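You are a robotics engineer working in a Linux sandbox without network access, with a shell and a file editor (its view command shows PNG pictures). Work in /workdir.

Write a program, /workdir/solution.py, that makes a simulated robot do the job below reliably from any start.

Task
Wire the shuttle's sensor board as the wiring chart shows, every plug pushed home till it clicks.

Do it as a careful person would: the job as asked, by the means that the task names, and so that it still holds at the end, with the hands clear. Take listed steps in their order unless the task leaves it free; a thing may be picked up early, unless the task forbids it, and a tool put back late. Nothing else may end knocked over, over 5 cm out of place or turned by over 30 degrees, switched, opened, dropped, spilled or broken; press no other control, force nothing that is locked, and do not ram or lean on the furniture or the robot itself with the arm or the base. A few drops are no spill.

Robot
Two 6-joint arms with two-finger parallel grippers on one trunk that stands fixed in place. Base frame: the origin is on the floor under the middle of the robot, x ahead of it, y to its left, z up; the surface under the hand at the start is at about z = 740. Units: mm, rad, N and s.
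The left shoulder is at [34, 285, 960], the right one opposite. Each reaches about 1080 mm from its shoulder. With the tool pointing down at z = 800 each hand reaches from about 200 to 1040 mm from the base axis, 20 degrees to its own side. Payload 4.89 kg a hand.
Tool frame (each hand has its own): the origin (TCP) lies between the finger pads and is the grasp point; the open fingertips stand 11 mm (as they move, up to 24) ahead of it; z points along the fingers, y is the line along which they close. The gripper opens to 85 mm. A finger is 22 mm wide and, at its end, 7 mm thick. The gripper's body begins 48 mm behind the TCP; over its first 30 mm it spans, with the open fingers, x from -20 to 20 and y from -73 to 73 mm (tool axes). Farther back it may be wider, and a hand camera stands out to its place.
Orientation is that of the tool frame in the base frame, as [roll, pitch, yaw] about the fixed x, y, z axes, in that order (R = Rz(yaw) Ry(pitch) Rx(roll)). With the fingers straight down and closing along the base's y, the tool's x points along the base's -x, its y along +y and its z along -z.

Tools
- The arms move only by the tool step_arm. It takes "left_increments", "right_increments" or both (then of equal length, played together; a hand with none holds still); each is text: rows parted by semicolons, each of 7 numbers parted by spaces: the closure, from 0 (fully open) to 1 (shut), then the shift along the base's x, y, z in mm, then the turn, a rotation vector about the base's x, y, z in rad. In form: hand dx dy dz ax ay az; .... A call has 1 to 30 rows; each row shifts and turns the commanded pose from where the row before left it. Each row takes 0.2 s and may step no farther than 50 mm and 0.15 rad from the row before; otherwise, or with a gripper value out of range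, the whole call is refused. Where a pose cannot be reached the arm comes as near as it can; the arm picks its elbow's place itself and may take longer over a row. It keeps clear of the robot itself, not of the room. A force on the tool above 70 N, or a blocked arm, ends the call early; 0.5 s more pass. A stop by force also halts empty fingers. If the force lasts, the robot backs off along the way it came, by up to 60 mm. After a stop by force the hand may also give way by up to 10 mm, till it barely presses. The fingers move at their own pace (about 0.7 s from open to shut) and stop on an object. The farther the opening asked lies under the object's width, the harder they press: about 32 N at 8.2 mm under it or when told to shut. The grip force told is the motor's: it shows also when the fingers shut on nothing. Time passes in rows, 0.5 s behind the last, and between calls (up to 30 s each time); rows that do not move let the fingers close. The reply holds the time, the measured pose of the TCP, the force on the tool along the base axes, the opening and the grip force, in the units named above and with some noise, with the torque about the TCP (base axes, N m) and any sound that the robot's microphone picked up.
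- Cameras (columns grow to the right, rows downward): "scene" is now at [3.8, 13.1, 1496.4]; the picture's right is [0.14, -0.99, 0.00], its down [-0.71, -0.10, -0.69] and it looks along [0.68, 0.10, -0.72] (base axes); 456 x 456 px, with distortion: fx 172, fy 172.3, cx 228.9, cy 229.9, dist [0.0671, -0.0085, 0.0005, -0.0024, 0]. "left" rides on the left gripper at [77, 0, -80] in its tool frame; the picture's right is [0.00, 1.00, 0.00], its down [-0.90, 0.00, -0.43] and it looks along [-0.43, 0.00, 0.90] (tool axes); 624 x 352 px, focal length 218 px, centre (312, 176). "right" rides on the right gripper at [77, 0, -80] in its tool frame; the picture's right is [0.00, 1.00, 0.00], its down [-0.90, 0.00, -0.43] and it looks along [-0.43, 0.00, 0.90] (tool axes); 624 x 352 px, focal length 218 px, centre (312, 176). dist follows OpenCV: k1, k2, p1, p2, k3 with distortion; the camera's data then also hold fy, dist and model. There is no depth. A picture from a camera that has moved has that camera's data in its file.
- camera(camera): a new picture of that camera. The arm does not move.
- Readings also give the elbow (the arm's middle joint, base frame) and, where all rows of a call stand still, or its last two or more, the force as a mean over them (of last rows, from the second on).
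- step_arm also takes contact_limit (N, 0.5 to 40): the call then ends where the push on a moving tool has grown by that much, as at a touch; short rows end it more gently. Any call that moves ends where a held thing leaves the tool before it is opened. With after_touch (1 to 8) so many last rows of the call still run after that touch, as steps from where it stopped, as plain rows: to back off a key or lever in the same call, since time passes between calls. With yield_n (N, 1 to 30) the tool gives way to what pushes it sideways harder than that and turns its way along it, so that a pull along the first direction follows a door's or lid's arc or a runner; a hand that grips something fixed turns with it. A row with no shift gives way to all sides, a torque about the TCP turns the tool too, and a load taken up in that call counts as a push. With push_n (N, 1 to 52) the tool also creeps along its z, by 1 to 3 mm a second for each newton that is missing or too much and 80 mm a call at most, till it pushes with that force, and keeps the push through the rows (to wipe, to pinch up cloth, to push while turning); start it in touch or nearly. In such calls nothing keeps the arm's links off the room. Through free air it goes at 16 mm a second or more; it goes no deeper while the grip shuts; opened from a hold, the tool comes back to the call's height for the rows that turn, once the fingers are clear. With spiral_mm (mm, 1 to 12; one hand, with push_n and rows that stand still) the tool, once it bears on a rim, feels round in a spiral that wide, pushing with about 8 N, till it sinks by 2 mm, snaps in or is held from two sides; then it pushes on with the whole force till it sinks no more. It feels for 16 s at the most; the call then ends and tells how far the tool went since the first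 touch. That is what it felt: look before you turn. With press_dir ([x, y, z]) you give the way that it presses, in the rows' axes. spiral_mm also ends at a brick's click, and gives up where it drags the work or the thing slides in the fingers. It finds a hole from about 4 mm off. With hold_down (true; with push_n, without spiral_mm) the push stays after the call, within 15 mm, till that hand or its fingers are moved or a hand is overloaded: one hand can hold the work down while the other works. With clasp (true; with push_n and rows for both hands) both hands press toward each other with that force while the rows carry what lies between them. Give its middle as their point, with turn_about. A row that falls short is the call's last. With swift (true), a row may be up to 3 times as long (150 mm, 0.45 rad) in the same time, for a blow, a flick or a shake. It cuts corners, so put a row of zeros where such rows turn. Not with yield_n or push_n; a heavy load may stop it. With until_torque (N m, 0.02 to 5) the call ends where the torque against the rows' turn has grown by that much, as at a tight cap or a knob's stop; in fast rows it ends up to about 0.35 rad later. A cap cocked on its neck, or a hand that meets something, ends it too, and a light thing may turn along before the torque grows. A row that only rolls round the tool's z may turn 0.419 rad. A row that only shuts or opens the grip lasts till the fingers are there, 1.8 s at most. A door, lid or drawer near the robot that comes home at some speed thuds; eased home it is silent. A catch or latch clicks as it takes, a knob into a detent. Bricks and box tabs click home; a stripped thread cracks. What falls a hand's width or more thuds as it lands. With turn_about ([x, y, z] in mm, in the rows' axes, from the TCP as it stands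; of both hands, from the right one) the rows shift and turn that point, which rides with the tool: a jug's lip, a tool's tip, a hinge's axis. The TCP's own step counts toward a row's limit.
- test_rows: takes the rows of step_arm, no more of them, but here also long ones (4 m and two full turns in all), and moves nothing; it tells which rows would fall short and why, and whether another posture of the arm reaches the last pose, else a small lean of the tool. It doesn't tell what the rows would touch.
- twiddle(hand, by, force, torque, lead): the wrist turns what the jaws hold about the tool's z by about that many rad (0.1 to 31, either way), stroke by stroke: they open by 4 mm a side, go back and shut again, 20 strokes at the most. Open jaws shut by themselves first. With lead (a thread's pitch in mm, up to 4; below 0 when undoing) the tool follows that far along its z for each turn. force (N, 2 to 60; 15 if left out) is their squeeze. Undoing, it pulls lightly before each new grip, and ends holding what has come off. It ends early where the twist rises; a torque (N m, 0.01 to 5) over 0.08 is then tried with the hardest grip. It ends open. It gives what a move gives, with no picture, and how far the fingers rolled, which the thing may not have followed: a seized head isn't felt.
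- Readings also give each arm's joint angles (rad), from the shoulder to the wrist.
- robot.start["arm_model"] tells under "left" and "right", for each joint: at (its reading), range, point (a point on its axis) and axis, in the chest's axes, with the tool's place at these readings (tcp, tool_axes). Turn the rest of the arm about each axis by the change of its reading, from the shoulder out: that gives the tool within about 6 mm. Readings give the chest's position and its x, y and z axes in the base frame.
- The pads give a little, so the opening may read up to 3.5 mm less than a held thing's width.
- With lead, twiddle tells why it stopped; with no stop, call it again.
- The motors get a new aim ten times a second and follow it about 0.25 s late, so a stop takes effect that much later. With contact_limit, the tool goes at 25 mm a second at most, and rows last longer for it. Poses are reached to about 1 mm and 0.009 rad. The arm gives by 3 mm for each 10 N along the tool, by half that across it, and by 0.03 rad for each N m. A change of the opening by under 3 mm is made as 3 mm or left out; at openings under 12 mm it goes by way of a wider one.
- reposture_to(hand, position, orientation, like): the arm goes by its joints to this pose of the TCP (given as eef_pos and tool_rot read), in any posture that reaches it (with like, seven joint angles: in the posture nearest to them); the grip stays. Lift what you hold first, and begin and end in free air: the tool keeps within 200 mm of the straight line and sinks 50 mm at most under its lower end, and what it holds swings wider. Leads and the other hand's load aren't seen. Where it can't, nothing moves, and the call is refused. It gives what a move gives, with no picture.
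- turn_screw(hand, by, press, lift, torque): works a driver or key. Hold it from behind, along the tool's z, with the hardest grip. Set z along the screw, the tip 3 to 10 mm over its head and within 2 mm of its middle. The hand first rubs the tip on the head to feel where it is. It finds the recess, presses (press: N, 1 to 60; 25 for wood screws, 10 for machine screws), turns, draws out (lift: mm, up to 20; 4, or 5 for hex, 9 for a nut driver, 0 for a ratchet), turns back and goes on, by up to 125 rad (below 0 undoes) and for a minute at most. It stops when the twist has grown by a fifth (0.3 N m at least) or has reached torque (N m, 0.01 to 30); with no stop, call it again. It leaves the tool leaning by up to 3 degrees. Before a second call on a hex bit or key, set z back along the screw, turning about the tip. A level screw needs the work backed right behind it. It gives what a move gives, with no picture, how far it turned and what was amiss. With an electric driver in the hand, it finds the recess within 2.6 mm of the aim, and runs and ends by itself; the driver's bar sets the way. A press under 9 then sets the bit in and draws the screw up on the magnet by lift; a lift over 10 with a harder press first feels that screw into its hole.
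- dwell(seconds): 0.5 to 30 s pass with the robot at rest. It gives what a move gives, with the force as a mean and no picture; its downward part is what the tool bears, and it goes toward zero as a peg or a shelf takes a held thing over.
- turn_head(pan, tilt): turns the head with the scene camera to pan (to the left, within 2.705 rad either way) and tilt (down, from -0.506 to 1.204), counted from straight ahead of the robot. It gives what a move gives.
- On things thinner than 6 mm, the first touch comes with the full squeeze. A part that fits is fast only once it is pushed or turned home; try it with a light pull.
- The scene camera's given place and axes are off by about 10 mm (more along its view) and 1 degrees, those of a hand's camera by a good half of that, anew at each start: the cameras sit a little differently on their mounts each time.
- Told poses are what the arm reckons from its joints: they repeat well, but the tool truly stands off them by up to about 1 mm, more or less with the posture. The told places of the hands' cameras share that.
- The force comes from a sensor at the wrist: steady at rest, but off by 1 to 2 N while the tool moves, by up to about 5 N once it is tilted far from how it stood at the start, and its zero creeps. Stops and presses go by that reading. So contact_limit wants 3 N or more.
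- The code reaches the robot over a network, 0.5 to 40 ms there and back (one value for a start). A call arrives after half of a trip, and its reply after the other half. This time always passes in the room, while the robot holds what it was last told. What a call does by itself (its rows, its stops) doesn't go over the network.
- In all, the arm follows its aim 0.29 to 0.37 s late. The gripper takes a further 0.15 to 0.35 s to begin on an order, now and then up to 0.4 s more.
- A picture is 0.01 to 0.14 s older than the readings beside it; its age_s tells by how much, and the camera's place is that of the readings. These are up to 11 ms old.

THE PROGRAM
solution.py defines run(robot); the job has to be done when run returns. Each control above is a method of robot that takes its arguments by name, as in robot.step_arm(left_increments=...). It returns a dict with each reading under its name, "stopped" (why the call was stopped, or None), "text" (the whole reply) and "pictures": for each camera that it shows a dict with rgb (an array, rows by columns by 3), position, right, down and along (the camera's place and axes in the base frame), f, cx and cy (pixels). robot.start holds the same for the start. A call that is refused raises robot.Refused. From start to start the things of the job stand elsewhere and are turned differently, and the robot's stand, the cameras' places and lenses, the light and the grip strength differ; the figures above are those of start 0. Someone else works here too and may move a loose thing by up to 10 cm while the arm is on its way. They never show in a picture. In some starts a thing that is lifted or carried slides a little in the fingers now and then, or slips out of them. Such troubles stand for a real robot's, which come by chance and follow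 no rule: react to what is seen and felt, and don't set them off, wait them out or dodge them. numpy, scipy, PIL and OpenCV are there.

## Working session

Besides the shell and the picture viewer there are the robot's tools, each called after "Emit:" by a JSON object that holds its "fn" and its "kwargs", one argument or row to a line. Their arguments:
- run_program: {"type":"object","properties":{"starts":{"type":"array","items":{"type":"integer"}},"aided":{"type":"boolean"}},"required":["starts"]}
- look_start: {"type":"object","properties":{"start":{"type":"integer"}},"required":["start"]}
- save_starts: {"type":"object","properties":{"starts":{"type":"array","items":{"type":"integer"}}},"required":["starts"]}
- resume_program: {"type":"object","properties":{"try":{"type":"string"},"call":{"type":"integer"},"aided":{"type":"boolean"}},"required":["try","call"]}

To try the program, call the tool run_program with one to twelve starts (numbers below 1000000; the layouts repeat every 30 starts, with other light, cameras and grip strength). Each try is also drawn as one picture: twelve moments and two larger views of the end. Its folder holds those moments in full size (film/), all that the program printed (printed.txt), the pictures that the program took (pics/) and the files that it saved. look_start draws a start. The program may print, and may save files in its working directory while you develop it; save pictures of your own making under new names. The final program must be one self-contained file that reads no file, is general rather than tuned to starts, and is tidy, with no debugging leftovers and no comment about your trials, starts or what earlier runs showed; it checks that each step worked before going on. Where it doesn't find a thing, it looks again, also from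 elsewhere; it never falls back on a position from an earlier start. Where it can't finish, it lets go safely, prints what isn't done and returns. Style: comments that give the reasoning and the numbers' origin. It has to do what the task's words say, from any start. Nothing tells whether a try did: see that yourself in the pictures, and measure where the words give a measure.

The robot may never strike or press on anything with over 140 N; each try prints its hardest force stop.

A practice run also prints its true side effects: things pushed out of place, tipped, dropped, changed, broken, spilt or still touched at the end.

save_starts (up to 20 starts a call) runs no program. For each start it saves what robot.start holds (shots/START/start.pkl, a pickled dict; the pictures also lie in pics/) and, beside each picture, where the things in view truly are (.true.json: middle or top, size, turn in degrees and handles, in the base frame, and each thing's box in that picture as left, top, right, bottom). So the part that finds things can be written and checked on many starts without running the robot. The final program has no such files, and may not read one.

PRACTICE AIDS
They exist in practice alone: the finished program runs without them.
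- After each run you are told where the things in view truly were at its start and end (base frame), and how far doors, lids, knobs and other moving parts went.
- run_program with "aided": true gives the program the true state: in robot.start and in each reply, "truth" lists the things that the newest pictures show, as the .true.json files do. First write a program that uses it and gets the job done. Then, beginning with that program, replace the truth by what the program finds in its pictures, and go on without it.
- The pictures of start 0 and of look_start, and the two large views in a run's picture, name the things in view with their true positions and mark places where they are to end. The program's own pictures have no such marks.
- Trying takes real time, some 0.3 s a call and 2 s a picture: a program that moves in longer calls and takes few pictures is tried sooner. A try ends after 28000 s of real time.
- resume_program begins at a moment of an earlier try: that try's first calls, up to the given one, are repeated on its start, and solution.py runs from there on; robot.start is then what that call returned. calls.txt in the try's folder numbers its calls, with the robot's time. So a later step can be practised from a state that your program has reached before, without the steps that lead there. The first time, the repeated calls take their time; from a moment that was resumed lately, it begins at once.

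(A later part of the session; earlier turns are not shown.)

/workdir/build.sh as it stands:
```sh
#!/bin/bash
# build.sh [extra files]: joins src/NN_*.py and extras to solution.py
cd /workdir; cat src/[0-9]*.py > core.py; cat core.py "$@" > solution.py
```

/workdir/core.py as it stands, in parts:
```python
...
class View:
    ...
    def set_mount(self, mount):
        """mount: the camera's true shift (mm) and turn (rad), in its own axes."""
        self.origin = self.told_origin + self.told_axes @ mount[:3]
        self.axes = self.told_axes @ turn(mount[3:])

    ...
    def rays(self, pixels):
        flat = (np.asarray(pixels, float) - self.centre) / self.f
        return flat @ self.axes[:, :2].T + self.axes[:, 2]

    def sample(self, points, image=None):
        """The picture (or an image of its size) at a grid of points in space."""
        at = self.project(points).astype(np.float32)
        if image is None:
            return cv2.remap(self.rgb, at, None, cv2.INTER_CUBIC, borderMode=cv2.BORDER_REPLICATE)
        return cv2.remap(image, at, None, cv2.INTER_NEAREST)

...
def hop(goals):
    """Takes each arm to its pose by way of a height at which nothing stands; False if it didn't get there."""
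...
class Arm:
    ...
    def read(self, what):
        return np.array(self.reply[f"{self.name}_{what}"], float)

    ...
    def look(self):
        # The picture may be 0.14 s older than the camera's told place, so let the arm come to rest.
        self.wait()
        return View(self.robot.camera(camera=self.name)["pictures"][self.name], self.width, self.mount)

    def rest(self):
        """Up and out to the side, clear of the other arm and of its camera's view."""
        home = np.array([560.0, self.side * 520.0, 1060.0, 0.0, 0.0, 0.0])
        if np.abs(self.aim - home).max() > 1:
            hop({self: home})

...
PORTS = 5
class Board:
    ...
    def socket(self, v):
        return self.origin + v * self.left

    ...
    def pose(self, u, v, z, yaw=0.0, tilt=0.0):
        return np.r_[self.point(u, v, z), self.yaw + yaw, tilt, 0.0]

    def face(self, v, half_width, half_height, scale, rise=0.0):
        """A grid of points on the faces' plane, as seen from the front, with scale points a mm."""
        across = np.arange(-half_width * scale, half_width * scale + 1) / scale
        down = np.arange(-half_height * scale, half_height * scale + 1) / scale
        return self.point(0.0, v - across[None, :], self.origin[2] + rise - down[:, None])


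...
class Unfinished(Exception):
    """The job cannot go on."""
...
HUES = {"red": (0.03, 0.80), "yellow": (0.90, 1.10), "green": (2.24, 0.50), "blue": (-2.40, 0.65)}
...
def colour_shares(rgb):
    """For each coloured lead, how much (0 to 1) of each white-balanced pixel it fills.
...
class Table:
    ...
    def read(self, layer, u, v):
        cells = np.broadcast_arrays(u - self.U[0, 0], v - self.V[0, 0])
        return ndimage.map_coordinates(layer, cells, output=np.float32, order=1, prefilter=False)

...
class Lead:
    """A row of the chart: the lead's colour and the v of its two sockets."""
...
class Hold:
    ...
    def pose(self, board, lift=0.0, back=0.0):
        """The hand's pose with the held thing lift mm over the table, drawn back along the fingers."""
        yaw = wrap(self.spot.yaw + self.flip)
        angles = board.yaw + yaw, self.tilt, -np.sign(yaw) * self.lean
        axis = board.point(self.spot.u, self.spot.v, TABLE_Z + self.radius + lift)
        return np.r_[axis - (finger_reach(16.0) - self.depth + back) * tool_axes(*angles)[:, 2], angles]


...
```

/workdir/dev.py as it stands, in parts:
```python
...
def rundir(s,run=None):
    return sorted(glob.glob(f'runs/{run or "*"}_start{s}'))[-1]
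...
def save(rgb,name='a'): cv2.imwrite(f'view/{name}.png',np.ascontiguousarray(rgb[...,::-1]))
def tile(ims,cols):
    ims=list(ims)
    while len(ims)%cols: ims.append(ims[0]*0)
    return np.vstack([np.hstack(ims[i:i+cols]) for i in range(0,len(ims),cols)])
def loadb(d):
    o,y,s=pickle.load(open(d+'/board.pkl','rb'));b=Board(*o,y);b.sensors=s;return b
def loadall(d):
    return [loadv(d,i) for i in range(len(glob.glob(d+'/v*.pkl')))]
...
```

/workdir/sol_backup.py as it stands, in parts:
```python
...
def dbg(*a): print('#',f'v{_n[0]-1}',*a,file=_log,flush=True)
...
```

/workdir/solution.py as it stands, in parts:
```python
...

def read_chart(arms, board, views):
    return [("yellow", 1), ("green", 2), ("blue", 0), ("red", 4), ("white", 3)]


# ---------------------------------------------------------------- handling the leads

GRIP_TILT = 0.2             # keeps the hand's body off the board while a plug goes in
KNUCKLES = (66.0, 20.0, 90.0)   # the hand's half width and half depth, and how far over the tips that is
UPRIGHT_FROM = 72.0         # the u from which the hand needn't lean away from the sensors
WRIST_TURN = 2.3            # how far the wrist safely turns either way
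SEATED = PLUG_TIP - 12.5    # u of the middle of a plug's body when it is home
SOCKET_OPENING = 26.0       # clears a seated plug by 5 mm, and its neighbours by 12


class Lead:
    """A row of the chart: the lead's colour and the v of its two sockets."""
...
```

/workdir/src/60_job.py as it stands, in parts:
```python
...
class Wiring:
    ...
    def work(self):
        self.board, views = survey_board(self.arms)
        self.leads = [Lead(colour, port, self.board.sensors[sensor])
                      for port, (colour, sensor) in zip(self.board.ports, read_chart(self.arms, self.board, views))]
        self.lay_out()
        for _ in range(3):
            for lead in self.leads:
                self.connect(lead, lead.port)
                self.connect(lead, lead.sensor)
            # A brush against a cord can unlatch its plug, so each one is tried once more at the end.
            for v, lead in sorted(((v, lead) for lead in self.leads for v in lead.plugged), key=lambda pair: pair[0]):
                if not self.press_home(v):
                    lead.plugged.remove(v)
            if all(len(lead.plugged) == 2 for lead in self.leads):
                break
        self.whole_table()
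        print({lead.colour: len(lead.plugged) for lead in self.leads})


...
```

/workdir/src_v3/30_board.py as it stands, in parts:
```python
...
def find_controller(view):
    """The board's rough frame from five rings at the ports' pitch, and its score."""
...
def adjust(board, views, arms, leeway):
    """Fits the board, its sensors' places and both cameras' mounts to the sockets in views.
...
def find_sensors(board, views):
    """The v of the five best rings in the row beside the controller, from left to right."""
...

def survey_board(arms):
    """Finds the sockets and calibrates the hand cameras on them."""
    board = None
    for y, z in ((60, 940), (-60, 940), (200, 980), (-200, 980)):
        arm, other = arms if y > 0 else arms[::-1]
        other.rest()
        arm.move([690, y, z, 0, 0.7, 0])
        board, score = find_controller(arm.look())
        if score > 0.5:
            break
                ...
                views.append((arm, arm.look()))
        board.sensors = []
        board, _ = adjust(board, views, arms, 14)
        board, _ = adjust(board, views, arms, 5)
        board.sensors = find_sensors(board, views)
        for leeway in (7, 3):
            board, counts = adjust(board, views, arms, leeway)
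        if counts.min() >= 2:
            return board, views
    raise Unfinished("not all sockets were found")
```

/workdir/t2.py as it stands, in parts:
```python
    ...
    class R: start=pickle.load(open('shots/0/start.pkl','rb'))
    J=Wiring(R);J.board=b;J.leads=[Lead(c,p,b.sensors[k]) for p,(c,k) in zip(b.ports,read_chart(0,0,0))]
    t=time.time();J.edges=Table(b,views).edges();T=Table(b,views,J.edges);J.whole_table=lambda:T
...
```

```bash
cd /workdir && cat > src/50_chart.py <<'E'


# ---------------------------------------------------------------- the chart

# The chart, measured from several sides: a row for each port, from the top down. A row shows
# a lead as a bar of its colour, and right of the bar the name on its sensor's label.
BAR_LENGTH, ROW_PITCH, NAME_LENGTH = 189.0, 35.0, 175.0


def ink(rgb, stroke):
    """How dark the print is against its paper, from 0 to 1, for strokes up to so many pixels wide."""
    grey = rgb.astype(np.float32).mean(2)
    return 1 - (grey + 1) / (ndimage.grey_closing(grey, stroke + 1) + 1)


def find_bars(view):
    """The pixels of the left and right end of each coloured bar. The hand's camera is upside down."""
    rgb = cv2.GaussianBlur(view.rgb.astype(np.float32), (0, 0), 0.6)
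    # Nothing behind the board is brighter than the paper, and the table is three quarters as bright.
    rgb /= np.median(rgb[rgb.min(2) >= np.percentile(rgb.min(2), 95)], axis=0)
    bars = {}
    for colour, share in colour_shares(rgb / 0.75).items():
        pieces, _ = ndimage.label(share > 0.35)
        sizes = np.bincount(pieces.ravel())
        for piece in (pieces == k for k in 1 + np.argsort(-sizes[1:])[:6] if sizes[k] > 100):
            pixels = np.argwhere(piece)[:, ::-1]
            spreads, axes = np.linalg.eigh(np.cov(pixels.T))
            rim = ndimage.binary_dilation(piece, iterations=3) & ~piece
            # A bar is some 22 times as long as it is thick, and has paper round it.
            if 12 ** 2 < spreads[1] / (spreads[0] + 0.01) < 40 ** 2 and np.median(rgb[rim].min(1)) > 0.55:
                axis, middle = -np.sign(axes[0, 1]) * axes[:, 1], pixels.mean(0)
                bars[colour] = middle + np.outer(np.percentile((pixels - middle) @ axis, [0.5, 99.5]), axis)
                break
    return bars


def chart_rows(view):
    """Yields each order of the colours that the bars allow, with the rows' names at 2 pixels a mm.

    The white bar doesn't show on the paper: it is in whichever row the other four leave out.
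    """
    bars = find_bars(view)
    if len(bars) < len(HUES):
        return
    ordered = sorted(bars, key=lambda colour: -bars[colour][0, 1])
    seen = np.concatenate([bars[colour] for colour in ordered])
    for white in range(PORTS):
        colours = ordered[:white] + ["white"] + ordered[white:]
        drawn = np.array([[x, ROW_PITCH * colours.index(colour)] for colour in ordered for x in (-BAR_LENGTH, 0)])
        to_picture, _ = cv2.findHomography(drawn, seen)
        if to_picture is not None and np.abs(cv2.perspectiveTransform(drawn[None], to_picture) - seen).max() < 2.5:
            down, across = np.mgrid[-13:13:0.5, 4:NAME_LENGTH:0.5].astype(np.float32)
            yield colours, [cv2.remap(view.rgb, cv2.perspectiveTransform(np.dstack([across, down + ROW_PITCH * row]), to_picture),
                                      None, cv2.INTER_CUBIC) for row in range(PORTS)]


def words(name):
    """The ink of each word in a line of capitals, with a margin, and their height; all in pixels."""
    dark = ink(name, 14)
    profile = dark.mean(1)
    bands, _ = ndimage.label(profile > 0.5 * np.percentile(profile, 85))
    lines = np.flatnonzero(bands == np.bincount(bands[bands > 0], minlength=1).argmax())
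    height, margin = len(lines), len(lines) // 5
    # Within a word, each stretch of a third of the letters' height has some ink.
    columns = ndimage.maximum_filter1d(ndimage.gaussian_filter(dark, 1)[lines].max(0), height // 3 + 1)
    spans = ndimage.find_objects(ndimage.label(columns > 0.5 * np.percentile(columns, 80))[0])
    band = np.pad(dark, ((margin, margin), (0, 0)))[lines[0]:lines[-1] + 2 * margin + 1]
    return [band[:, span] for span, in spans if span.stop - span.start > 1.5 * height], height


def likeness(name, label):
    """How well the words of a name in the chart are found on a label (2 pixels a mm), from 0 to 1."""
    found, height = words(name)
    scores = []
    for word in found:
        scores.append(0.0)
        # The labels' letters are 6 to 10 mm high, and each line is centred over the socket.
        for size in np.arange(12, 20) / height:
            for stretch in np.arange(0.85, 1.16, 0.04):
                small = cv2.resize(word, None, fx=size * stretch, fy=size, interpolation=cv2.INTER_AREA)
                if (side := (label.shape[1] - small.shape[1]) // 2 - 6) >= 0:
                    match = cv2.matchTemplate(label[:, side:label.shape[1] - side], small, cv2.TM_CCOEFF_NORMED)
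                    scores[-1] = max(scores[-1], match.max())
    return np.mean(scores) if scores else 0.0
E
./build.sh; cat > t4.py <<'E'
from dev import *
import time
S=(43,74,105,136,167,198,229,260,291,322)
ims=[]
for s in S:
    d=rundir(s,'019');vs=loadall(d);b=loadb(d)
    ws=[vs[i] for i in (-8,-7,-6,-3,-2,-1)]
    labels=[ink(w.sample(b.face(v,38,22,2,rise=34)),8) for v,w in zip(b.sensors,[vs[i] for i in (-5,-4,-11,-10,-9)])]
    for w in ws:
        o=[]
        for cols,names in chart_rows(w):
            t=time.time()
            M=np.array([[likeness(n,l) for l in labels] for n in names])
            r,c=optimize.linear_sum_assignment(-M)
            o.append((''.join(x[0] for x in cols),''.join(map(str,c)),''.join(str(len(words(n)[0])) for n in names),M[r,c].round(2).tolist(),round(float((M[r,c]-np.sort(np.where(np.eye(5)[c]>0,0,M),1)[:,-1]).min()),2)))
            if cols[4]=='white' and w in (ws[3],ws[0]): ims.append(np.vstack(names))
        print(s,[(a,b_,c_,[round(x,2) for x in e],f) for a,b_,c_,e,f in o][::-1])
print(time.time()-t)
save(tile(ims,5)[::2,::2])
E
python t4.py
```

```text
43 [('ygbrw', '12043', '22212', [0.89, 0.82, 0.9, 0.9, 0.82], 0.19), ('wygbr', '31204', '22221', [0.66, 0.89, 0.82, 0.9, 0.9], 0.09)]
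43 [('ygbrw', '12043', '22212', [0.9, 0.79, 0.9, 0.92, 0.83], 0.22), ('wygbr', '31204', '22221', [0.64, 0.9, 0.79, 0.9, 0.92], 0.06)]
43 [('ygbrw', '12043', '22212', [0.87, 0.82, 0.91, 0.95, 0.87], 0.19), ('wygbr', '31204', '22221', [0.61, 0.87, 0.82, 0.91, 0.95], 0.08)]
43 [('ygbrw', '12043', '22212', [0.92, 0.81, 0.89, 0.88, 0.86], 0.22), ('wygbr', '31204', '22221', [0.67, 0.92, 0.81, 0.89, 0.88], 0.11)]
43 [('ygbrw', '12043', '22212', [0.92, 0.8, 0.9, 0.91, 0.83], 0.23), ('wygbr', '31204', '22221', [0.63, 0.92, 0.8, 0.9, 0.91], 0.05)]
43 [('ygbrw', '12043', '22212', [0.91, 0.82, 0.9, 0.92, 0.88], 0.22), ('wygbr', '31204', '22221', [0.7, 0.91, 0.82, 0.9, 0.92], 0.12)]
74 [('ygbrw', '12043', '23212', [0.87, 0.6, 0.91, 0.93, 0.86], 0.05), ('wygbr', '31204', '22321', [0.7, 0.87, 0.6, 0.91, 0.93], 0.05)]
74 [('ygbrw', '12043', '22212', [0.85, 0.9, 0.92, 0.92, 0.86], 0.23), ('wygbr', '31204', '22221', [0.69, 0.85, 0.9, 0.92, 0.92], 0.09)]
74 [('ygbrw', '12043', '22212', [0.88, 0.89, 0.9, 0.92, 0.88], 0.18), ('wygbr', '31204', '22221', [0.69, 0.88, 0.89, 0.9, 0.92], 0.11)]
74 [('ygbrw', '12043', '22212', [0.88, 0.88, 0.92, 0.94, 0.87], 0.24), ('wygbr', '31204', '22221', [0.68, 0.88, 0.88, 0.92, 0.94], 0.08)]
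74 [('ygbrw', '12043', '22212', [0.88, 0.88, 0.9, 0.91, 0.86], 0.21), ('wygbr', '31204', '22221', [0.71, 0.88, 0.88, 0.9, 0.91], 0.08)]
74 [('ygbrw', '12043', '22212', [0.89, 0.9, 0.88, 0.93, 0.87], 0.21), ('wygbr', '31204', '22221', [0.68, 0.89, 0.9, 0.88, 0.93], 0.07)]
105 [('ygbrw', '12043', '22212', [0.84, 0.88, 0.81, 0.9, 0.91], 0.18), ('wygbr', '31204', '22221', [0.72, 0.84, 0.88, 0.81, 0.9], 0.17)]
105 [('ygbrw', '12043', '22212', [0.86, 0.88, 0.79, 0.92, 0.89], 0.19), ('wygbr', '31204', '32221', [0.65, 0.86, 0.88, 0.79, 0.92], 0.08)]
105 [('ygbrw', '12043', '22212', [0.88, 0.86, 0.83, 0.91, 0.92], 0.21), ('wygbr', '31204', '22221', [0.69, 0.88, 0.86, 0.83, 0.91], 0.12)]
105 [('ygbrw', '12043', '33212', [0.81, 0.61, 0.85, 0.93, 0.84], 0.05), ('wygbr', '31204', '23321', [0.58, 0.81, 0.61, 0.85, 0.93], 0.05)]
105 [('ygbrw', '12043', '23212', [0.88, 0.61, 0.86, 0.94, 0.86], 0.05), ('wygbr', '31204', '22321', [0.57, 0.88, 0.61, 0.86, 0.94], 0.05)]
105 [('ygbrw', '12043', '23212', [0.86, 0.6, 0.85, 0.9, 0.83], 0.03), ('wygbr', '31204', '22321', [0.64, 0.86, 0.6, 0.85, 0.9], 0.03)]
136 [('ygbrw', '12043', '22212', [0.89, 0.93, 0.9, 0.94, 0.91], 0.22), ('wygbr', '31204', '22221', [0.66, 0.89, 0.93, 0.9, 0.94], 0.12)]
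136 [('ygbrw', '12043', '22213', [0.91, 0.92, 0.9, 0.94, 0.7], 0.08), ('wygbr', '31204', '22221', [0.65, 0.91, 0.92, 0.9, 0.94], 0.08)]
136 [('ygbrw', '12043', '22212', [0.88, 0.94, 0.93, 0.92, 0.9], 0.22), ('wygbr', '31204', '22221', [0.61, 0.88, 0.94, 0.93, 0.92], 0.04)]
136 [('ygbrw', '12043', '22212', [0.91, 0.93, 0.91, 0.93, 0.92], 0.22), ('wygbr', '31204', '22221', [0.66, 0.91, 0.93, 0.91, 0.93], 0.09)]
136 [('ygbrw', '12043', '22212', [0.9, 0.92, 0.91, 0.93, 0.91], 0.23), ('wygbr', '31204', '22221', [0.65, 0.9, 0.92, 0.91, 0.93], 0.1)]
136 [('ygbrw', '12043', '22212', [0.89, 0.91, 0.91, 0.93, 0.9], 0.24), ('wygbr', '31204', '22221', [0.64, 0.89, 0.91, 0.91, 0.93], 0.09)]
167 [('ygbrw', '12043', '33212', [0.54, 0.62, 0.87, 0.93, 0.87], -0.11), ('wygbr', '31204', '23321', [0.62, 0.54, 0.62, 0.87, 0.93], -0.11)]
167 [('ygbrw', '12043', '33213', [0.58, 0.61, 0.88, 0.92, 0.7], -0.1), ('wygbr', '31204', '23321', [0.64, 0.58, 0.61, 0.88, 0.92], -0.1)]
167 [('ygbrw', '12043', '33313', [0.61, 0.6, 0.65, 0.94, 0.56], -0.02), ('wygbr', '31204', '23331', [0.61, 0.61, 0.6, 0.65, 0.94], -0.01)]
167 [('ygbrw', '12043', '22212', [0.87, 0.74, 0.91, 0.87, 0.75], 0.18), ('wygbr', '31204', '22221', [0.61, 0.87, 0.74, 0.91, 0.87], 0.09)]
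167 [('ygbrw', '12043', '22212', [0.88, 0.78, 0.91, 0.87, 0.78], 0.19), ('wygbr', '31204', '22221', [0.59, 0.88, 0.78, 0.91, 0.87], 0.03)]
167 [('ygbrw', '12043', '22212', [0.87, 0.78, 0.91, 0.9, 0.76], 0.21), ('wygbr', '31204', '22221', [0.6, 0.87, 0.78, 0.91, 0.9], 0.04)]
198 [('ygbrw', '12043', '22212', [0.91, 0.91, 0.89, 0.92, 0.89], 0.22), ('wygbr', '31204', '22221', [0.66, 0.91, 0.91, 0.89, 0.92], 0.13)]
198 [('ygbrw', '12043', '22212', [0.89, 0.89, 0.89, 0.89, 0.86], 0.21), ('wygbr', '31204', '32221', [0.62, 0.89, 0.89, 0.89, 0.89], 0.06)]
198 [('ygbrw', '12043', '22212', [0.89, 0.9, 0.91, 0.91, 0.87], 0.23), ('wygbr', '31204', '22221', [0.6, 0.89, 0.9, 0.91, 0.91], 0.09)]
198 [('ygbrw', '12043', '22212', [0.91, 0.91, 0.91, 0.93, 0.89], 0.23), ('wygbr', '31204', '22221', [0.65, 0.91, 0.91, 0.91, 0.93], 0.12)]
198 [('ygbrw', '12043', '22212', [0.92, 0.91, 0.85, 0.91, 0.87], 0.2), ('wygbr', '31204', '22221', [0.53, 0.92, 0.91, 0.85, 0.91], -0.01)]
198 [('ygbrw', '12043', '22212', [0.9, 0.9, 0.86, 0.9, 0.86], 0.2), ('wygbr', '31204', '22221', [0.64, 0.9, 0.9, 0.86, 0.9], 0.12)]
229 [('ygbrw', '12043', '22212', [0.89, 0.89, 0.81, 0.91, 0.84], 0.17), ('wygbr', '31204', '22221', [0.64, 0.89, 0.89, 0.81, 0.91], -0.01)]
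229 [('ygbrw', '12043', '22212', [0.84, 0.88, 0.8, 0.91, 0.86], 0.18), ('wygbr', '31204', '22221', [0.64, 0.84, 0.88, 0.8, 0.91], 0.01)]
229 [('ygbrw', '12043', '22212', [0.88, 0.89, 0.83, 0.96, 0.86], 0.17), ('wygbr', '31204', '22221', [0.64, 0.88, 0.89, 0.83, 0.96], 0.05)]
229 [('ygbrw', '12043', '33313', [0.67, 0.66, 0.6, 0.94, 0.65], -0.06), ('wygbr', '01234', '23331', [0.58, 0.67, 0.66, 0.66, 0.94], 0.02)]
229 [('ygbrw', '12043', '32313', [0.7, 0.52, 0.62, 0.89, 0.6], -0.04), ('wygbr', '01234', '23231', [0.57, 0.7, 0.52, 0.62, 0.89], -0.02)]
229 [('ygbrw', '12340', '22313', [0.73, 0.86, 0.6, 0.88, 0.61], -0.05), ('wygbr', '01234', '22231', [0.59, 0.73, 0.86, 0.6, 0.88], -0.01)]
260 [('ygbrw', '12043', '22212', [0.86, 0.87, 0.85, 0.92, 0.82], 0.2), ('wygbr', '31204', '22221', [0.68, 0.86, 0.87, 0.85, 0.92], 0.12)]
260 [('ygbrw', '12043', '22212', [0.86, 0.84, 0.86, 0.9, 0.89], 0.23), ('wygbr', '31204', '22221', [0.66, 0.86, 0.84, 0.86, 0.9], 0.07)]
260 [('ygbrw', '12043', '22212', [0.86, 0.83, 0.85, 0.94, 0.87], 0.19), ('wygbr', '31204', '22221', [0.62, 0.86, 0.83, 0.85, 0.94], 0.03)]
260 [('ygbrw', '12043', '22212', [0.86, 0.86, 0.86, 0.89, 0.86], 0.21), ('wygbr', '31204', '22221', [0.61, 0.86, 0.86, 0.86, 0.89], 0.05)]
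260 [('ygbrw', '12043', '22212', [0.87, 0.85, 0.85, 0.94, 0.84], 0.22), ('wygbr', '31204', '22221', [0.66, 0.87, 0.85, 0.85, 0.94], 0.13)]
260 [('ygbrw', '12043', '22212', [0.86, 0.86, 0.85, 0.92, 0.87], 0.19), ('wygbr', '31204', '22221', [0.65, 0.86, 0.86, 0.85, 0.92], 0.07)]
291 [('ygbrw', '12043', '22212', [0.87, 0.86, 0.92, 0.95, 0.87], 0.2), ('wygbr', '31204', '22221', [0.67, 0.87, 0.86, 0.92, 0.95], 0.04)]
291 [('ygbrw', '12043', '22212', [0.88, 0.86, 0.92, 0.94, 0.84], 0.2), ('wygbr', '31204', '22221', [0.68, 0.88, 0.86, 0.92, 0.94], 0.09)]
291 [('ygbrw', '12043', '22212', [0.86, 0.87, 0.91, 0.94, 0.86], 0.21), ('wygbr', '31204', '22221', [0.69, 0.86, 0.87, 0.91, 0.94], 0.08)]
291 [('ygbrw', '12043', '22212', [0.88, 0.86, 0.93, 0.9, 0.86], 0.21), ('wygbr', '31204', '22221', [0.7, 0.88, 0.86, 0.93, 0.9], 0.1)]
291 [('ygbrw', '12043', '22212', [0.89, 0.88, 0.9, 0.93, 0.88], 0.2), ('wygbr', '31204', '22221', [0.7, 0.89, 0.88, 0.9, 0.93], 0.08)]
291 [('ygbrw', '12043', '22212', [0.88, 0.87, 0.92, 0.93, 0.88], 0.19), ('wygbr', '31204', '22221', [0.68, 0.88, 0.87, 0.92, 0.93], 0.07)]
322 [('ygbrw', '12043', '22212', [0.88, 0.88, 0.87, 0.91, 0.89], 0.23), ('wygbr', '31204', '22221', [0.64, 0.88, 0.88, 0.87, 0.91], 0.04)]
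322 [('ygbrw', '12043', '22212', [0.89, 0.87, 0.86, 0.91, 0.86], 0.22), ('wygbr', '31204', '22221', [0.7, 0.89, 0.87, 0.86, 0.91], 0.08)]
322 [('ygbrw', '12043', '22212', [0.89, 0.88, 0.89, 0.92, 0.87], 0.21), ('wygbr', '31204', '22221', [0.65, 0.89, 0.88, 0.89, 0.92], 0.08)]
322 [('ygbrw', '12043', '23212', [0.88, 0.63, 0.86, 0.94, 0.89], 0.05), ('wygbr', '31204', '22321', [0.65, 0.88, 0.63, 0.86, 0.94], 0.03)]
322 [('ygbrw', '12043', '22212', [0.9, 0.89, 0.9, 0.94, 0.88], 0.22), ('wygbr', '31204', '22221', [0.62, 0.9, 0.89, 0.9, 0.94], 0.03)]
322 [('ygbrw', '12043', '22212', [0.89, 0.89, 0.89, 0.93, 0.91], 0.22), ('wygbr', '31204', '22221', [0.63, 0.89, 0.89, 0.89, 0.93], 0.05)]
0.7912392616271973
```

View /workdir/view/a.png

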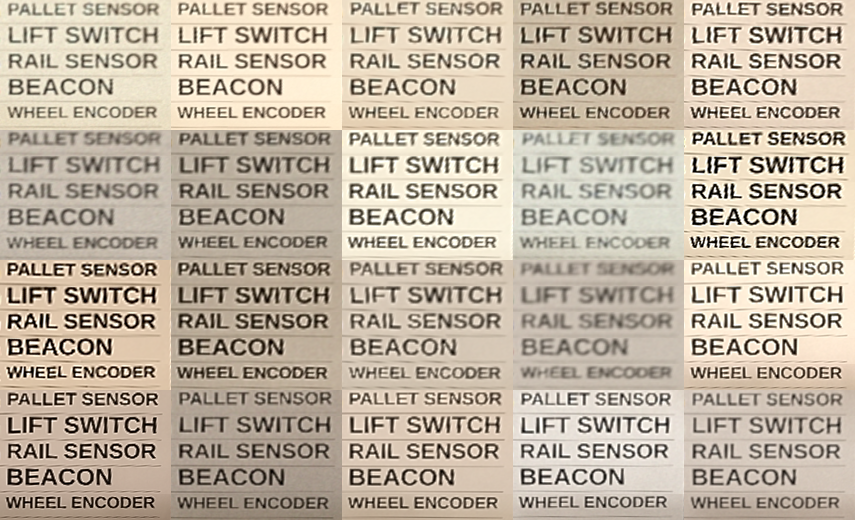

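```bash
cd /workdir && python - <<'E'
s=open('src/50_chart.py').read()
i=s.index('def words(name)')
s=s[:i]+'''def word_match(word, height, label):
    """The best correlation of a word's ink, its letters so many pixels high, with a label's ink."""
    best = 0.0
    # The labels' letters are 6 to 10 mm high, and each line is centred over the socket to 3 mm.
    for size in np.arange(12, 20) / height:
        for stretch in np.arange(0.85, 1.16, 0.05):
            small = cv2.resize(word, None, fx=size * stretch, fy=size, interpolation=cv2.INTER_AREA)
            if (side := (label.shape[1] - small.shape[1]) // 2 - 6) > 0:
                best = max(best, cv2.matchTemplate(label[:, side:-side], small, cv2.TM_CCOEFF_NORMED).max())
    return best


def likeness(name, labels):
    """How like each label a name in the chart is, from 0 to 1; a label may break it into two lines."""
    dark = ink(name, 14)
    profile = dark.mean(1)
    bands, _ = ndimage.label(profile >= 0.5 * np.percentile(profile, 85))
    lines = np.flatnonzero(bands == np.bincount(bands[bands > 0]).argmax())
    height, margin = len(lines), len(lines) // 5
    columns = ndimage.gaussian_filter1d(dark[lines].mean(0), height / 6)
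    first, *_, last = np.flatnonzero(columns >= 0.45 * np.percentile(columns, 80))
    if height < 10 or last - first < 4 * height:
        return np.zeros(len(labels))
    # The gap between two words is the faintest place in the line.
    gap = first + 2 * height - margin + columns[first + 2 * height - margin:last - height].argmin()
    band = np.pad(dark, margin)[lines[0]:lines[-1] + 2 * margin + 1]
    whole, *halves = (band[:, a:b] for a, b in ((first, last + 2 * margin), (first, gap + 2 * margin),
                                                (gap + margin, last + 2 * margin)))
    return np.array([max(word_match(whole, height, label), np.mean([word_match(half, height, label) for half in halves]))
                     for label in labels])


def match_chart(view, labels):
    """Each port's colour and the number of its sensor, or None if the view leaves a doubt."""
    for colours, names in chart_rows(view):
        scores = np.array([likeness(name, labels) for name in names])
        dbg('chart', colours, scores.argmax(1), np.sort(scores)[:, -1], np.diff(np.sort(scores))[:, -1])
        # The right label scores about 0.9, one that shares a word or a chance likeness up to 0.7.
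        second, best = np.sort(scores)[:, -2:].T
        if len(set(scores.argmax(1))) == PORTS and best.min() > 0.75 and (best - second).min() > 0.08:
            return list(zip(colours, scores.argmax(1)))
    return None


def read_chart(arms, board):
    """Reads the chart by comparing the print of its names with that of the sensors' labels."""
    for v, u, z, tilt in ((40, -10, 1000, 0.95), (120, 20, 1020, 0.9), (-40, -30, 1020, 0.8), (200, 20, 1000, 1.0)):
        labels = {}
        for arm, other in (arms[::-1], arms):
            other.rest()
            for sensor in (sensor for sensor in board.sensors if sensor * arm.side > 0):
                hop({arm: board.pose(55 + u / 2, sensor, 855, 0, 0.8)})
                labels[sensor] = ink(arm.look().sample(board.face(sensor, 38, 22, 2, rise=34)), 8)
        # From this high the controller hides none of the rows, and the fingers stay above them.
        for arm, other in (arms, arms[::-1]):
            other.rest()
            hop({arm: board.pose(u, v, z, 0, tilt)})
            if rows := match_chart(arm.look(), [labels[sensor] for sensor in board.sensors]):
                return [Lead(colour, port, board.sensors[k]) for port, (colour, k) in zip(board.ports, rows)]
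    raise Unfinished("the wiring chart could not be read")
'''
open('src/50_chart.py','w').write(s)
E
./build.sh; cat > t4.py <<'E'
from dev import *
import core
S=(43,74,105,136,167,198,229,260,291,322)
for s in S:
    d=rundir(s,'019');vs=loadall(d);b=loadb(d)
    ws=[vs[i] for i in (-8,-7,-6,-3,-2,-1)]
    labels=[ink(w.sample(b.face(v,38,22,2,rise=34)),8) for v,w in zip(b.sensors,[vs[i] for i in (-5,-4,-11,-10,-9)])]
    o=[];core.dbg=lambda _,c,a,best,m:o.append((c[0][0],best.min(),m.min()))
    r=[match_chart(w,labels) for w in ws]
    print(s,[x and ''.join(c[0]+str(k) for c,k in x)=='y1g2b0r4w3' for x in r],'right',[f'{x:.2f}/{y:.2f}' for c,x,y in o if c=='y'],'wrong',max(x for c,x,y in o if c!='y').round(2))
    bs=[find_bars(w) for w in ws];P={}
    for c in HUES:
        for e in (0,1):
            A=0;y=0
            for w,q in zip(ws,bs):
                r=w.rays(q[c][e]);r/=np.linalg.norm(r);M=np.eye(3)-np.outer(r,r);A=A+M;y=y+M@w.origin
            P[c,e]=np.linalg.solve(A,y)
    print('     pitch',(np.linalg.norm(P['yellow',0]+P['yellow',1]-P['red',0]-P['red',1])/6).round(1))
E
python t4.py
```

```text
43 [True, True, True, True, True, True] right ['0.84/0.20', '0.83/0.22', '0.83/0.20', '0.83/0.26', '0.81/0.24', '0.79/0.22'] wrong 0.65
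     pitch 36.4
74 [True, True, True, True, True, True] right ['0.86/0.24', '0.85/0.24', '0.86/0.21', '0.87/0.22', '0.84/0.22', '0.85/0.23'] wrong 0.63
     pitch 36.3
105 [True, True, True, True, True, True] right ['0.82/0.20', '0.82/0.22', '0.84/0.23', '0.82/0.23', '0.84/0.19', '0.81/0.20'] wrong 0.65
     pitch 36.7
136 [True, True, True, True, True, True] right ['0.88/0.23', '0.87/0.22', '0.88/0.22', '0.89/0.24', '0.88/0.25', '0.90/0.24'] wrong 0.61
     pitch 36.7
167 [None, True, None, None, None, True] right ['0.74/0.16', '0.77/0.20', '0.70/0.17', '0.74/0.21', '0.74/0.22', '0.77/0.20'] wrong 0.57
     pitch 36.2
198 [True, True, True, True, None, None] right ['0.88/0.20', '0.86/0.21', '0.86/0.23', '0.88/0.23', '0.47/0.08', '0.50/0.11'] wrong 0.63
     pitch 36.6
229 [True, True, True, True, True, True] right ['0.82/0.19', '0.83/0.20', '0.84/0.21', '0.78/0.22', '0.77/0.20', '0.76/0.19'] wrong 0.61
     pitch 36.6
260 [True, True, True, True, True, True] right ['0.83/0.22', '0.85/0.23', '0.82/0.22', '0.84/0.20', '0.81/0.22', '0.83/0.22'] wrong 0.63
     pitch 36.8
291 [True, True, True, True, True, True] right ['0.86/0.20', '0.82/0.18', '0.84/0.23', '0.84/0.19', '0.84/0.18', '0.86/0.20'] wrong 0.65
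     pitch 36.4
322 [True, True, True, True, True, True] right ['0.87/0.24', '0.87/0.22', '0.87/0.22', '0.87/0.20', '0.87/0.25', '0.89/0.22'] wrong 0.63
     pitch 36.6
```

```bash
cd /workdir && sed -i 's/189.0, 35.0, 175.0/189.0, 36.5, 180.0/' src/50_chart.py && ./build.sh && python t4.py | grep -v pitch; cat > t5.py <<'E'
from dev import *
ims=[]
for s,i in ((198,-2),(198,-1),(167,-8),(167,-3)):
    d=rundir(s,'019');vs=loadall(d)
    for cols,names in chart_rows(vs[i]):
        if cols[4]=='white': ims.append(np.vstack(names))
save(tile(ims,4))
E
python t5.py
```

```text
43 [None, None, None, None, None, True] right ['0.42/0.06', '0.36/0.10', '0.46/0.09', '0.50/0.08', '0.35/0.01', '0.83/0.21'] wrong 0.64
74 [None, None, None, None, None, None] right ['0.36/0.12', '0.36/0.06', '0.47/0.02', '0.36/0.00', '0.36/0.03', '0.49/0.02'] wrong 0.63
105 [None, None, None, None, None, None] right ['0.44/0.01', '0.48/0.06', '0.49/0.08', '0.45/0.06', '0.48/0.06', '0.44/0.04'] wrong 0.6
136 [None, None, None, None, None, True] right ['0.47/0.04', '0.48/0.03', '0.50/0.01', '0.50/0.04', '0.49/0.01', '0.88/0.22'] wrong 0.6
167 [None, None, None, None, None, None] right ['0.49/0.01', '0.49/0.04', '0.50/0.02', '0.41/0.00', '0.48/0.01', '0.42/0.00'] wrong 0.53
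198 [None, True, True, None, None, None] right ['0.49/0.04', '0.89/0.20', '0.87/0.18', '0.50/0.09', '0.49/0.04', '0.52/0.01'] wrong 0.62
229 [True, None, None, True, True, None] right ['0.82/0.19', '0.53/0.04', '0.47/0.01', '0.80/0.20', '0.78/0.19', '0.53/0.18'] wrong 0.62
260 [True, None, None, None, None, None] right ['0.85/0.25', '0.51/0.06', '0.48/0.07', '0.54/0.01', '0.49/0.06', '0.50/0.06'] wrong 0.63
291 [True, None, None, None, None, True] right ['0.87/0.19', '0.54/0.13', '0.49/0.10', '0.49/0.05', '0.50/0.02', '0.86/0.20'] wrong 0.63
322 [None, None, True, None, None, None] right ['0.47/0.01', '0.43/0.04', '0.86/0.21', '0.42/0.01', '0.42/0.01', '0.49/0.02'] wrong 0.47
```

View /workdir/view/a.png

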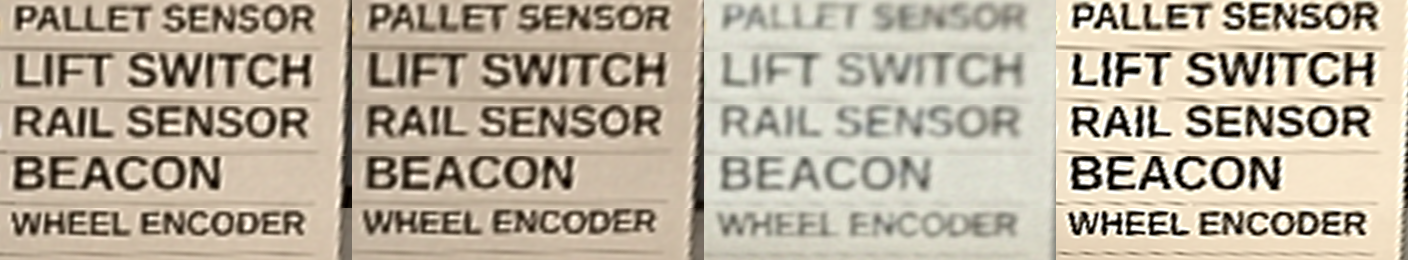

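```bash
cd /workdir && python - <<'E'
s=open('src/50_chart.py').read()
s=s.replace("189.0, 36.5, 180.0","189.0, 36.5, 178.0").replace("np.mgrid[-13:13:0.5, 4:NAME_LENGTH:0.5]","np.mgrid[-17:9:0.5, 4:NAME_LENGTH:0.5]")
s=s.replace('''    profile = dark.mean(1)
    bands, _ = ndimage.label(profile >= 0.5 * np.percentile(profile, 85))
    lines = np.flatnonzero(bands == np.bincount(bands[bands > 0]).argmax())
    height, margin = len(lines), len(lines) // 5
    columns = ndimage.gaussian_filter1d(dark[lines].mean(0), height / 6)
    first, *_, last = np.flatnonzero(columns >= 0.45 * np.percentile(columns, 80))
''','''    top, bottom = inked_stretch(dark.mean(1), 0)
    height, margin = bottom - top, (bottom - top) // 5
    columns = ndimage.gaussian_filter1d(dark[top:bottom].mean(0), height / 6)
    first, last = inked_stretch(columns, 0.7 * height)
''').replace("[lines[0]:lines[-1] + 2 * margin + 1]","[top:bottom + 2 * margin]")
s=s.replace('''def word_match(''','''def inked_stretch(profile, gap):
    """The start and end of the longest stretch of a profile that has ink but for gaps this wide."""
    inked = np.flatnonzero(profile >= 0.45 * np.percentile(profile, 85))
    stretch = max(np.split(inked, 1 + np.flatnonzero(np.diff(inked) > gap + 1)), key=len)
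    return stretch[0], stretch[-1] + 1


def word_match(''')
s=s.replace("best.min() > 0.75 and (best - second).min() > 0.08","best.min() > 0.72 and (best - second).min() > 0.1").replace("up to 0.7.","some 0.2 less.")
open('src/50_chart.py','w').write(s)
E
./build.sh && python t4.py | grep -v pitch
```

```text
43 [None, None, None, None, None, None] right ['0.82/0.01', '0.81/0.03', '0.84/0.07', '0.80/0.00', '0.82/0.03', '0.85/0.04'] wrong 0.65
74 [None, None, None, None, None, None] right ['0.87/0.05', '0.82/0.01', '0.86/0.03', '0.86/0.05', '0.87/0.03', '0.88/0.03'] wrong 0.64
105 [None, None, None, True, None, None] right ['0.81/0.01', '0.81/0.01', '0.84/0.02', '0.87/0.22', '0.86/0.03', '0.85/0.04'] wrong 0.64
136 [None, None, None, True, None, None] right ['0.88/0.00', '0.88/0.01', '0.88/0.02', '0.89/0.23', '0.86/0.00', '0.88/0.06'] wrong 0.61
167 [None, True, None, None, None, None] right ['0.77/0.03', '0.78/0.21', '0.72/0.01', '0.72/0.04', '0.75/0.03', '0.78/0.04'] wrong 0.6
198 [None, None, None, None, None, None] right ['0.87/0.02', '0.88/0.02', '0.88/0.02', '0.91/0.02', '0.88/0.02', '0.86/0.04'] wrong 0.63
229 [None, None, None, None, None, None] right ['0.81/0.00', '0.81/0.01', '0.83/0.00', '0.81/0.02', '0.79/0.00', '0.75/0.00'] wrong 0.62
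260 [None, None, None, None, None, None] right ['0.82/0.07', '0.85/0.02', '0.85/0.03', '0.82/0.00', '0.85/0.04', '0.85/0.06'] wrong 0.62
291 [None, None, None, None, None, None] right ['0.87/0.02', '0.87/0.06', '0.86/0.10', '0.86/0.09', '0.84/0.03', '0.88/0.04'] wrong 0.62
322 [None, None, None, None, None, None] right ['0.85/0.01', '0.84/0.01', '0.79/0.00', '0.84/0.02', '0.84/0.01', '0.88/0.00'] wrong 0.61
```

```bash
cd /workdir && python - <<'E'
s=open('src/50_chart.py').read()
s=s.replace("189.0, 36.5, 178.0","189.0, 36.5, 172.0").replace("inked_stretch(columns, 0.7 * height)","inked_stretch(dark[top:bottom].max(0), 0.65 * height)")
open('src/50_chart.py','w').write(s)
E
./build.sh && python t4.py | grep -v pitch
```

```text
43 [True, True, True, True, True, True] right ['0.82/0.22', '0.82/0.25', '0.84/0.22', '0.81/0.23', '0.82/0.24', '0.83/0.24'] wrong 0.65
74 [True, True, True, True, True, True] right ['0.87/0.22', '0.86/0.21', '0.87/0.20', '0.88/0.19', '0.86/0.19', '0.87/0.20'] wrong 0.65
105 [True, True, True, True, True, True] right ['0.82/0.20', '0.82/0.18', '0.86/0.21', '0.87/0.21', '0.86/0.17', '0.85/0.19'] wrong 0.64
136 [True, True, True, True, True, True] right ['0.88/0.22', '0.89/0.21', '0.88/0.19', '0.89/0.21', '0.87/0.20', '0.88/0.18'] wrong 0.62
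167 [True, True, True, None, True, True] right ['0.77/0.16', '0.78/0.21', '0.73/0.15', '0.71/0.22', '0.75/0.23', '0.78/0.20'] wrong 0.58
198 [True, True, True, True, True, True] right ['0.86/0.22', '0.87/0.23', '0.89/0.21', '0.90/0.21', '0.86/0.23', '0.86/0.17'] wrong 0.64
229 [True, True, True, True, True, True] right ['0.82/0.19', '0.82/0.18', '0.84/0.17', '0.81/0.19', '0.79/0.17', '0.76/0.15'] wrong 0.62
260 [True, True, True, True, True, True] right ['0.85/0.25', '0.87/0.21', '0.86/0.21', '0.84/0.21', '0.85/0.23', '0.85/0.21'] wrong 0.63
291 [True, True, True, True, True, True] right ['0.88/0.22', '0.87/0.20', '0.85/0.20', '0.86/0.19', '0.85/0.20', '0.88/0.18'] wrong 0.64
322 [True, True, True, True, True, True] right ['0.86/0.21', '0.85/0.21', '0.86/0.21', '0.88/0.20', '0.86/0.21', '0.88/0.19'] wrong 0.63
```

```bash
cd /workdir && python - <<'E'
s=open('src/50_chart.py').read()
i=s.index('def match_chart');j=s.index('def read_chart')
s=s[:i]+'''def match_chart(view, labels):
    """Each port's colour and the number of its sensor, or None if the view leaves a doubt."""
    # The right label scores 0.7 to 0.9; one that shares a word, or other print, some 0.2 less.
    reading, weakest = None, 0.68
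    for colours, names in chart_rows(view):
        scores = np.array([likeness(name, labels) for name in names])
        second, best = np.sort(scores)[:, -2:].T
        dbg('chart', colours, scores.argmax(1), best, best - second)
        if len(set(scores.argmax(1))) == PORTS and best.min() > weakest and (best - second).min() > 0.1:
            reading, weakest = list(zip(colours, scores.argmax(1))), best.min()
    return reading


'''+s[j:]
open('src/50_chart.py','w').write(s)
s=open('src/60_job.py').read()
s=s.replace('''        self.board, views = survey_board(self.arms)
        self.leads = [Lead(colour, port, self.board.sensors[sensor])
                      for port, (colour, sensor) in zip(self.board.ports, read_chart(self.arms, self.board, views))]
''','''        self.board = survey_board(self.arms)
        self.leads = read_chart(self.arms, self.board)
''')
open('src/60_job.py','w').write(s)
s=open('src/30_board.py').read()
s=s.replace("return board, views\n","return board\n")
open('src/30_board.py','w').write(s)
E
sed -i 's/zip(b.ports,read_chart(0,0,0))/zip(b.ports,[("yellow", 1), ("green", 2), ("blue", 0), ("red", 4), ("white", 3)])/' t2.py
./build.sh; cat > t5.py <<'E'
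from dev import *
for s in (105,167,229,43):
    d=rundir(s,'019');vs=loadall(d)
    class A: mount=np.zeros(6)
    arms=[A(),A()];views=[(arms[v.arm=='right'],v) for v in vs[1:13]]
    for _,v in views: v.set_mount(np.zeros(6))
    board,score=find_controller(vs[0]);print(s,board.origin,board.yaw,score)
    board.sensors = []
    board, c = adjust(board, views, arms, 14);print(c)
    board, c = adjust(board, views, arms, 5);print(c)
    board.sensors = find_sensors(board, views);print(board.sensors)
    for leeway in (7, 3):
        board, counts = adjust(board, views, arms, leeway);print(counts,np.round(board.sensors,1))
    print(np.round(loadb(d).sensors,1),board.origin,loadb(d).origin)
E
python t5.py
```

```text
105 [880.  38. 792.] -1.6653345369377348e-16 0.8332453
[4 4 4 4 4]
[4 4 4 4 4]
[306.0, 202.0, -190.0, -291.0, -388.0]
[4 4 4 4 4 2 5 6 1 2] [ 305.1  200.1 -190.1 -290.1 -390.1]
[4 4 4 4 4 2 5 6 1 2] [ 305.1  200.1 -190.1 -290.1 -390.1]
[ 305.1  200.  -189.9 -290.  -389.9] [890.532  39.703 792.251] [890.549  39.411 792.144]
167 [895.  89. 792.] -1.6653345369377348e-16 0.9178616
[4 4 4 4 4]
[4 4 4 4 4]
[304.0, 201.0, -189.0, -289.0, -389.0]
[4 4 4 4 4 3 6 6 2 2] [ 305.1  199.9 -190.1 -290.1 -390.2]
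[4 4 4 4 4 3 6 6 2 2] [ 305.   200.  -190.1 -290.1 -390.2]
[ 305.   200.  -190.1 -290.1 -390.2] [889.798  89.402 792.002] [889.798  89.402 792.002]
229 [880. 135. 792.] -0.04000000000000015 0.80836904
[4 4 4 4 4]
[4 4 3 4 4]
[307.0, 202.0, -192.0, -286.0, -393.0]
[4 4 3 4 4 2 5 6 2 2] [ 305.1  200.1 -189.9 -290.2 -389.7]
[4 4 3 4 4 2 5 6 2 2] [ 305.1  200.1 -189.9 -290.2 -389.7]
[ 305.1  200.1 -189.9 -290.2 -389.7] [889.922 140.572 792.507] [889.922 140.572 792.507]
43 [886.  41. 792.] -0.04000000000000015 0.8226496
[4 4 4 4 4]
[4 3 3 4 4]
[306.0, 201.0, -193.0, -288.0, -388.0]
[4 3 3 4 4 2 5 6 2 2] [ 305.1  200.1 -189.8 -290.1 -390.1]
[4 3 3 4 4 2 5 6 2 2] [ 305.1  200.1 -189.9 -290.  -390.1]
[ 305.1  200.1 -189.9 -290.  -390.1] [891.101  40.204 792.105] [891.101  40.204 792.105]
```

```bash
cd /workdir && python - <<'E'
s=open('src/30_board.py').read()
s=s.replace('''def survey_board(arms):
    """Finds the sockets and calibrates the hand cameras on them."""''','''def sensor_views(arms, board, u):
    """An arm and its close view for each sensor, with the socket and label between the open fingers."""
    views = []
    for arm, other in (arms[::-1], arms):
        other.rest()
        for v in (v for v in reversed(board.sensors) if v * arm.side > 0):
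            hop({arm: board.pose(u, v, 855, 0, 0.8)})
            views.insert(0, (arm, arm.look()))
    return views


def survey_board(arms):
    """Finds the sockets and calibrates the hand cameras on them; the board and its sensors' views."""''')
s=s.replace('''        board.sensors = find_sensors(board, views)
''','''        board.sensors = find_sensors(board, views)
        views += sensor_views(arms, board, 55 + extra)
''').replace("            return board\n","            return board, views[-PORTS:]\n")
open('src/30_board.py','w').write(s)
s=open('src/50_chart.py').read()
i=s.index('def read_chart')
s=s[:i]+'''def read_chart(arms, board, views):
    """Reads the chart by comparing the print of its names with that of the labels in the sensors' views."""
    # From this high the controller hides none of the rows, and the fingers stay above them.
    for u, v, z, tilt in ((-10, 40, 1000, 0.95), (20, 120, 1020, 0.9), (-30, -40, 1020, 0.8), (0, 200, 1000, 1.0)):
        views = views or sensor_views(arms, board, 55 + u / 2)
        labels = [ink(view.sample(board.face(sensor, 38, 22, 2, rise=34)), 8)
                  for sensor, (_, view) in zip(board.sensors, views)]
        for arm, other in (arms, arms[::-1]):
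            other.rest()
            hop({arm: board.pose(u, v, z, 0, tilt)})
            if rows := match_chart(arm.look(), labels):
                return [(colour, port, board.sensors[k]) for port, (colour, k) in zip(board.ports, rows)]
        views = None
    raise Unfinished("the wiring chart could not be read")
'''
open('src/50_chart.py','w').write(s)
s=open('src/60_job.py').read()
s=s.replace('''        self.board = survey_board(self.arms)
        self.leads = read_chart(self.arms, self.board)
''','''        self.board, views = survey_board(self.arms)
        self.leads = [Lead(*row) for row in read_chart(self.arms, self.board, views)]
''')
open('src/60_job.py','w').write(s)
E
./build.sh src/dbg.py; python -m pyflakes solution.py 2>&1 | head
```

```text
python3.13: No module named pyflakes
```

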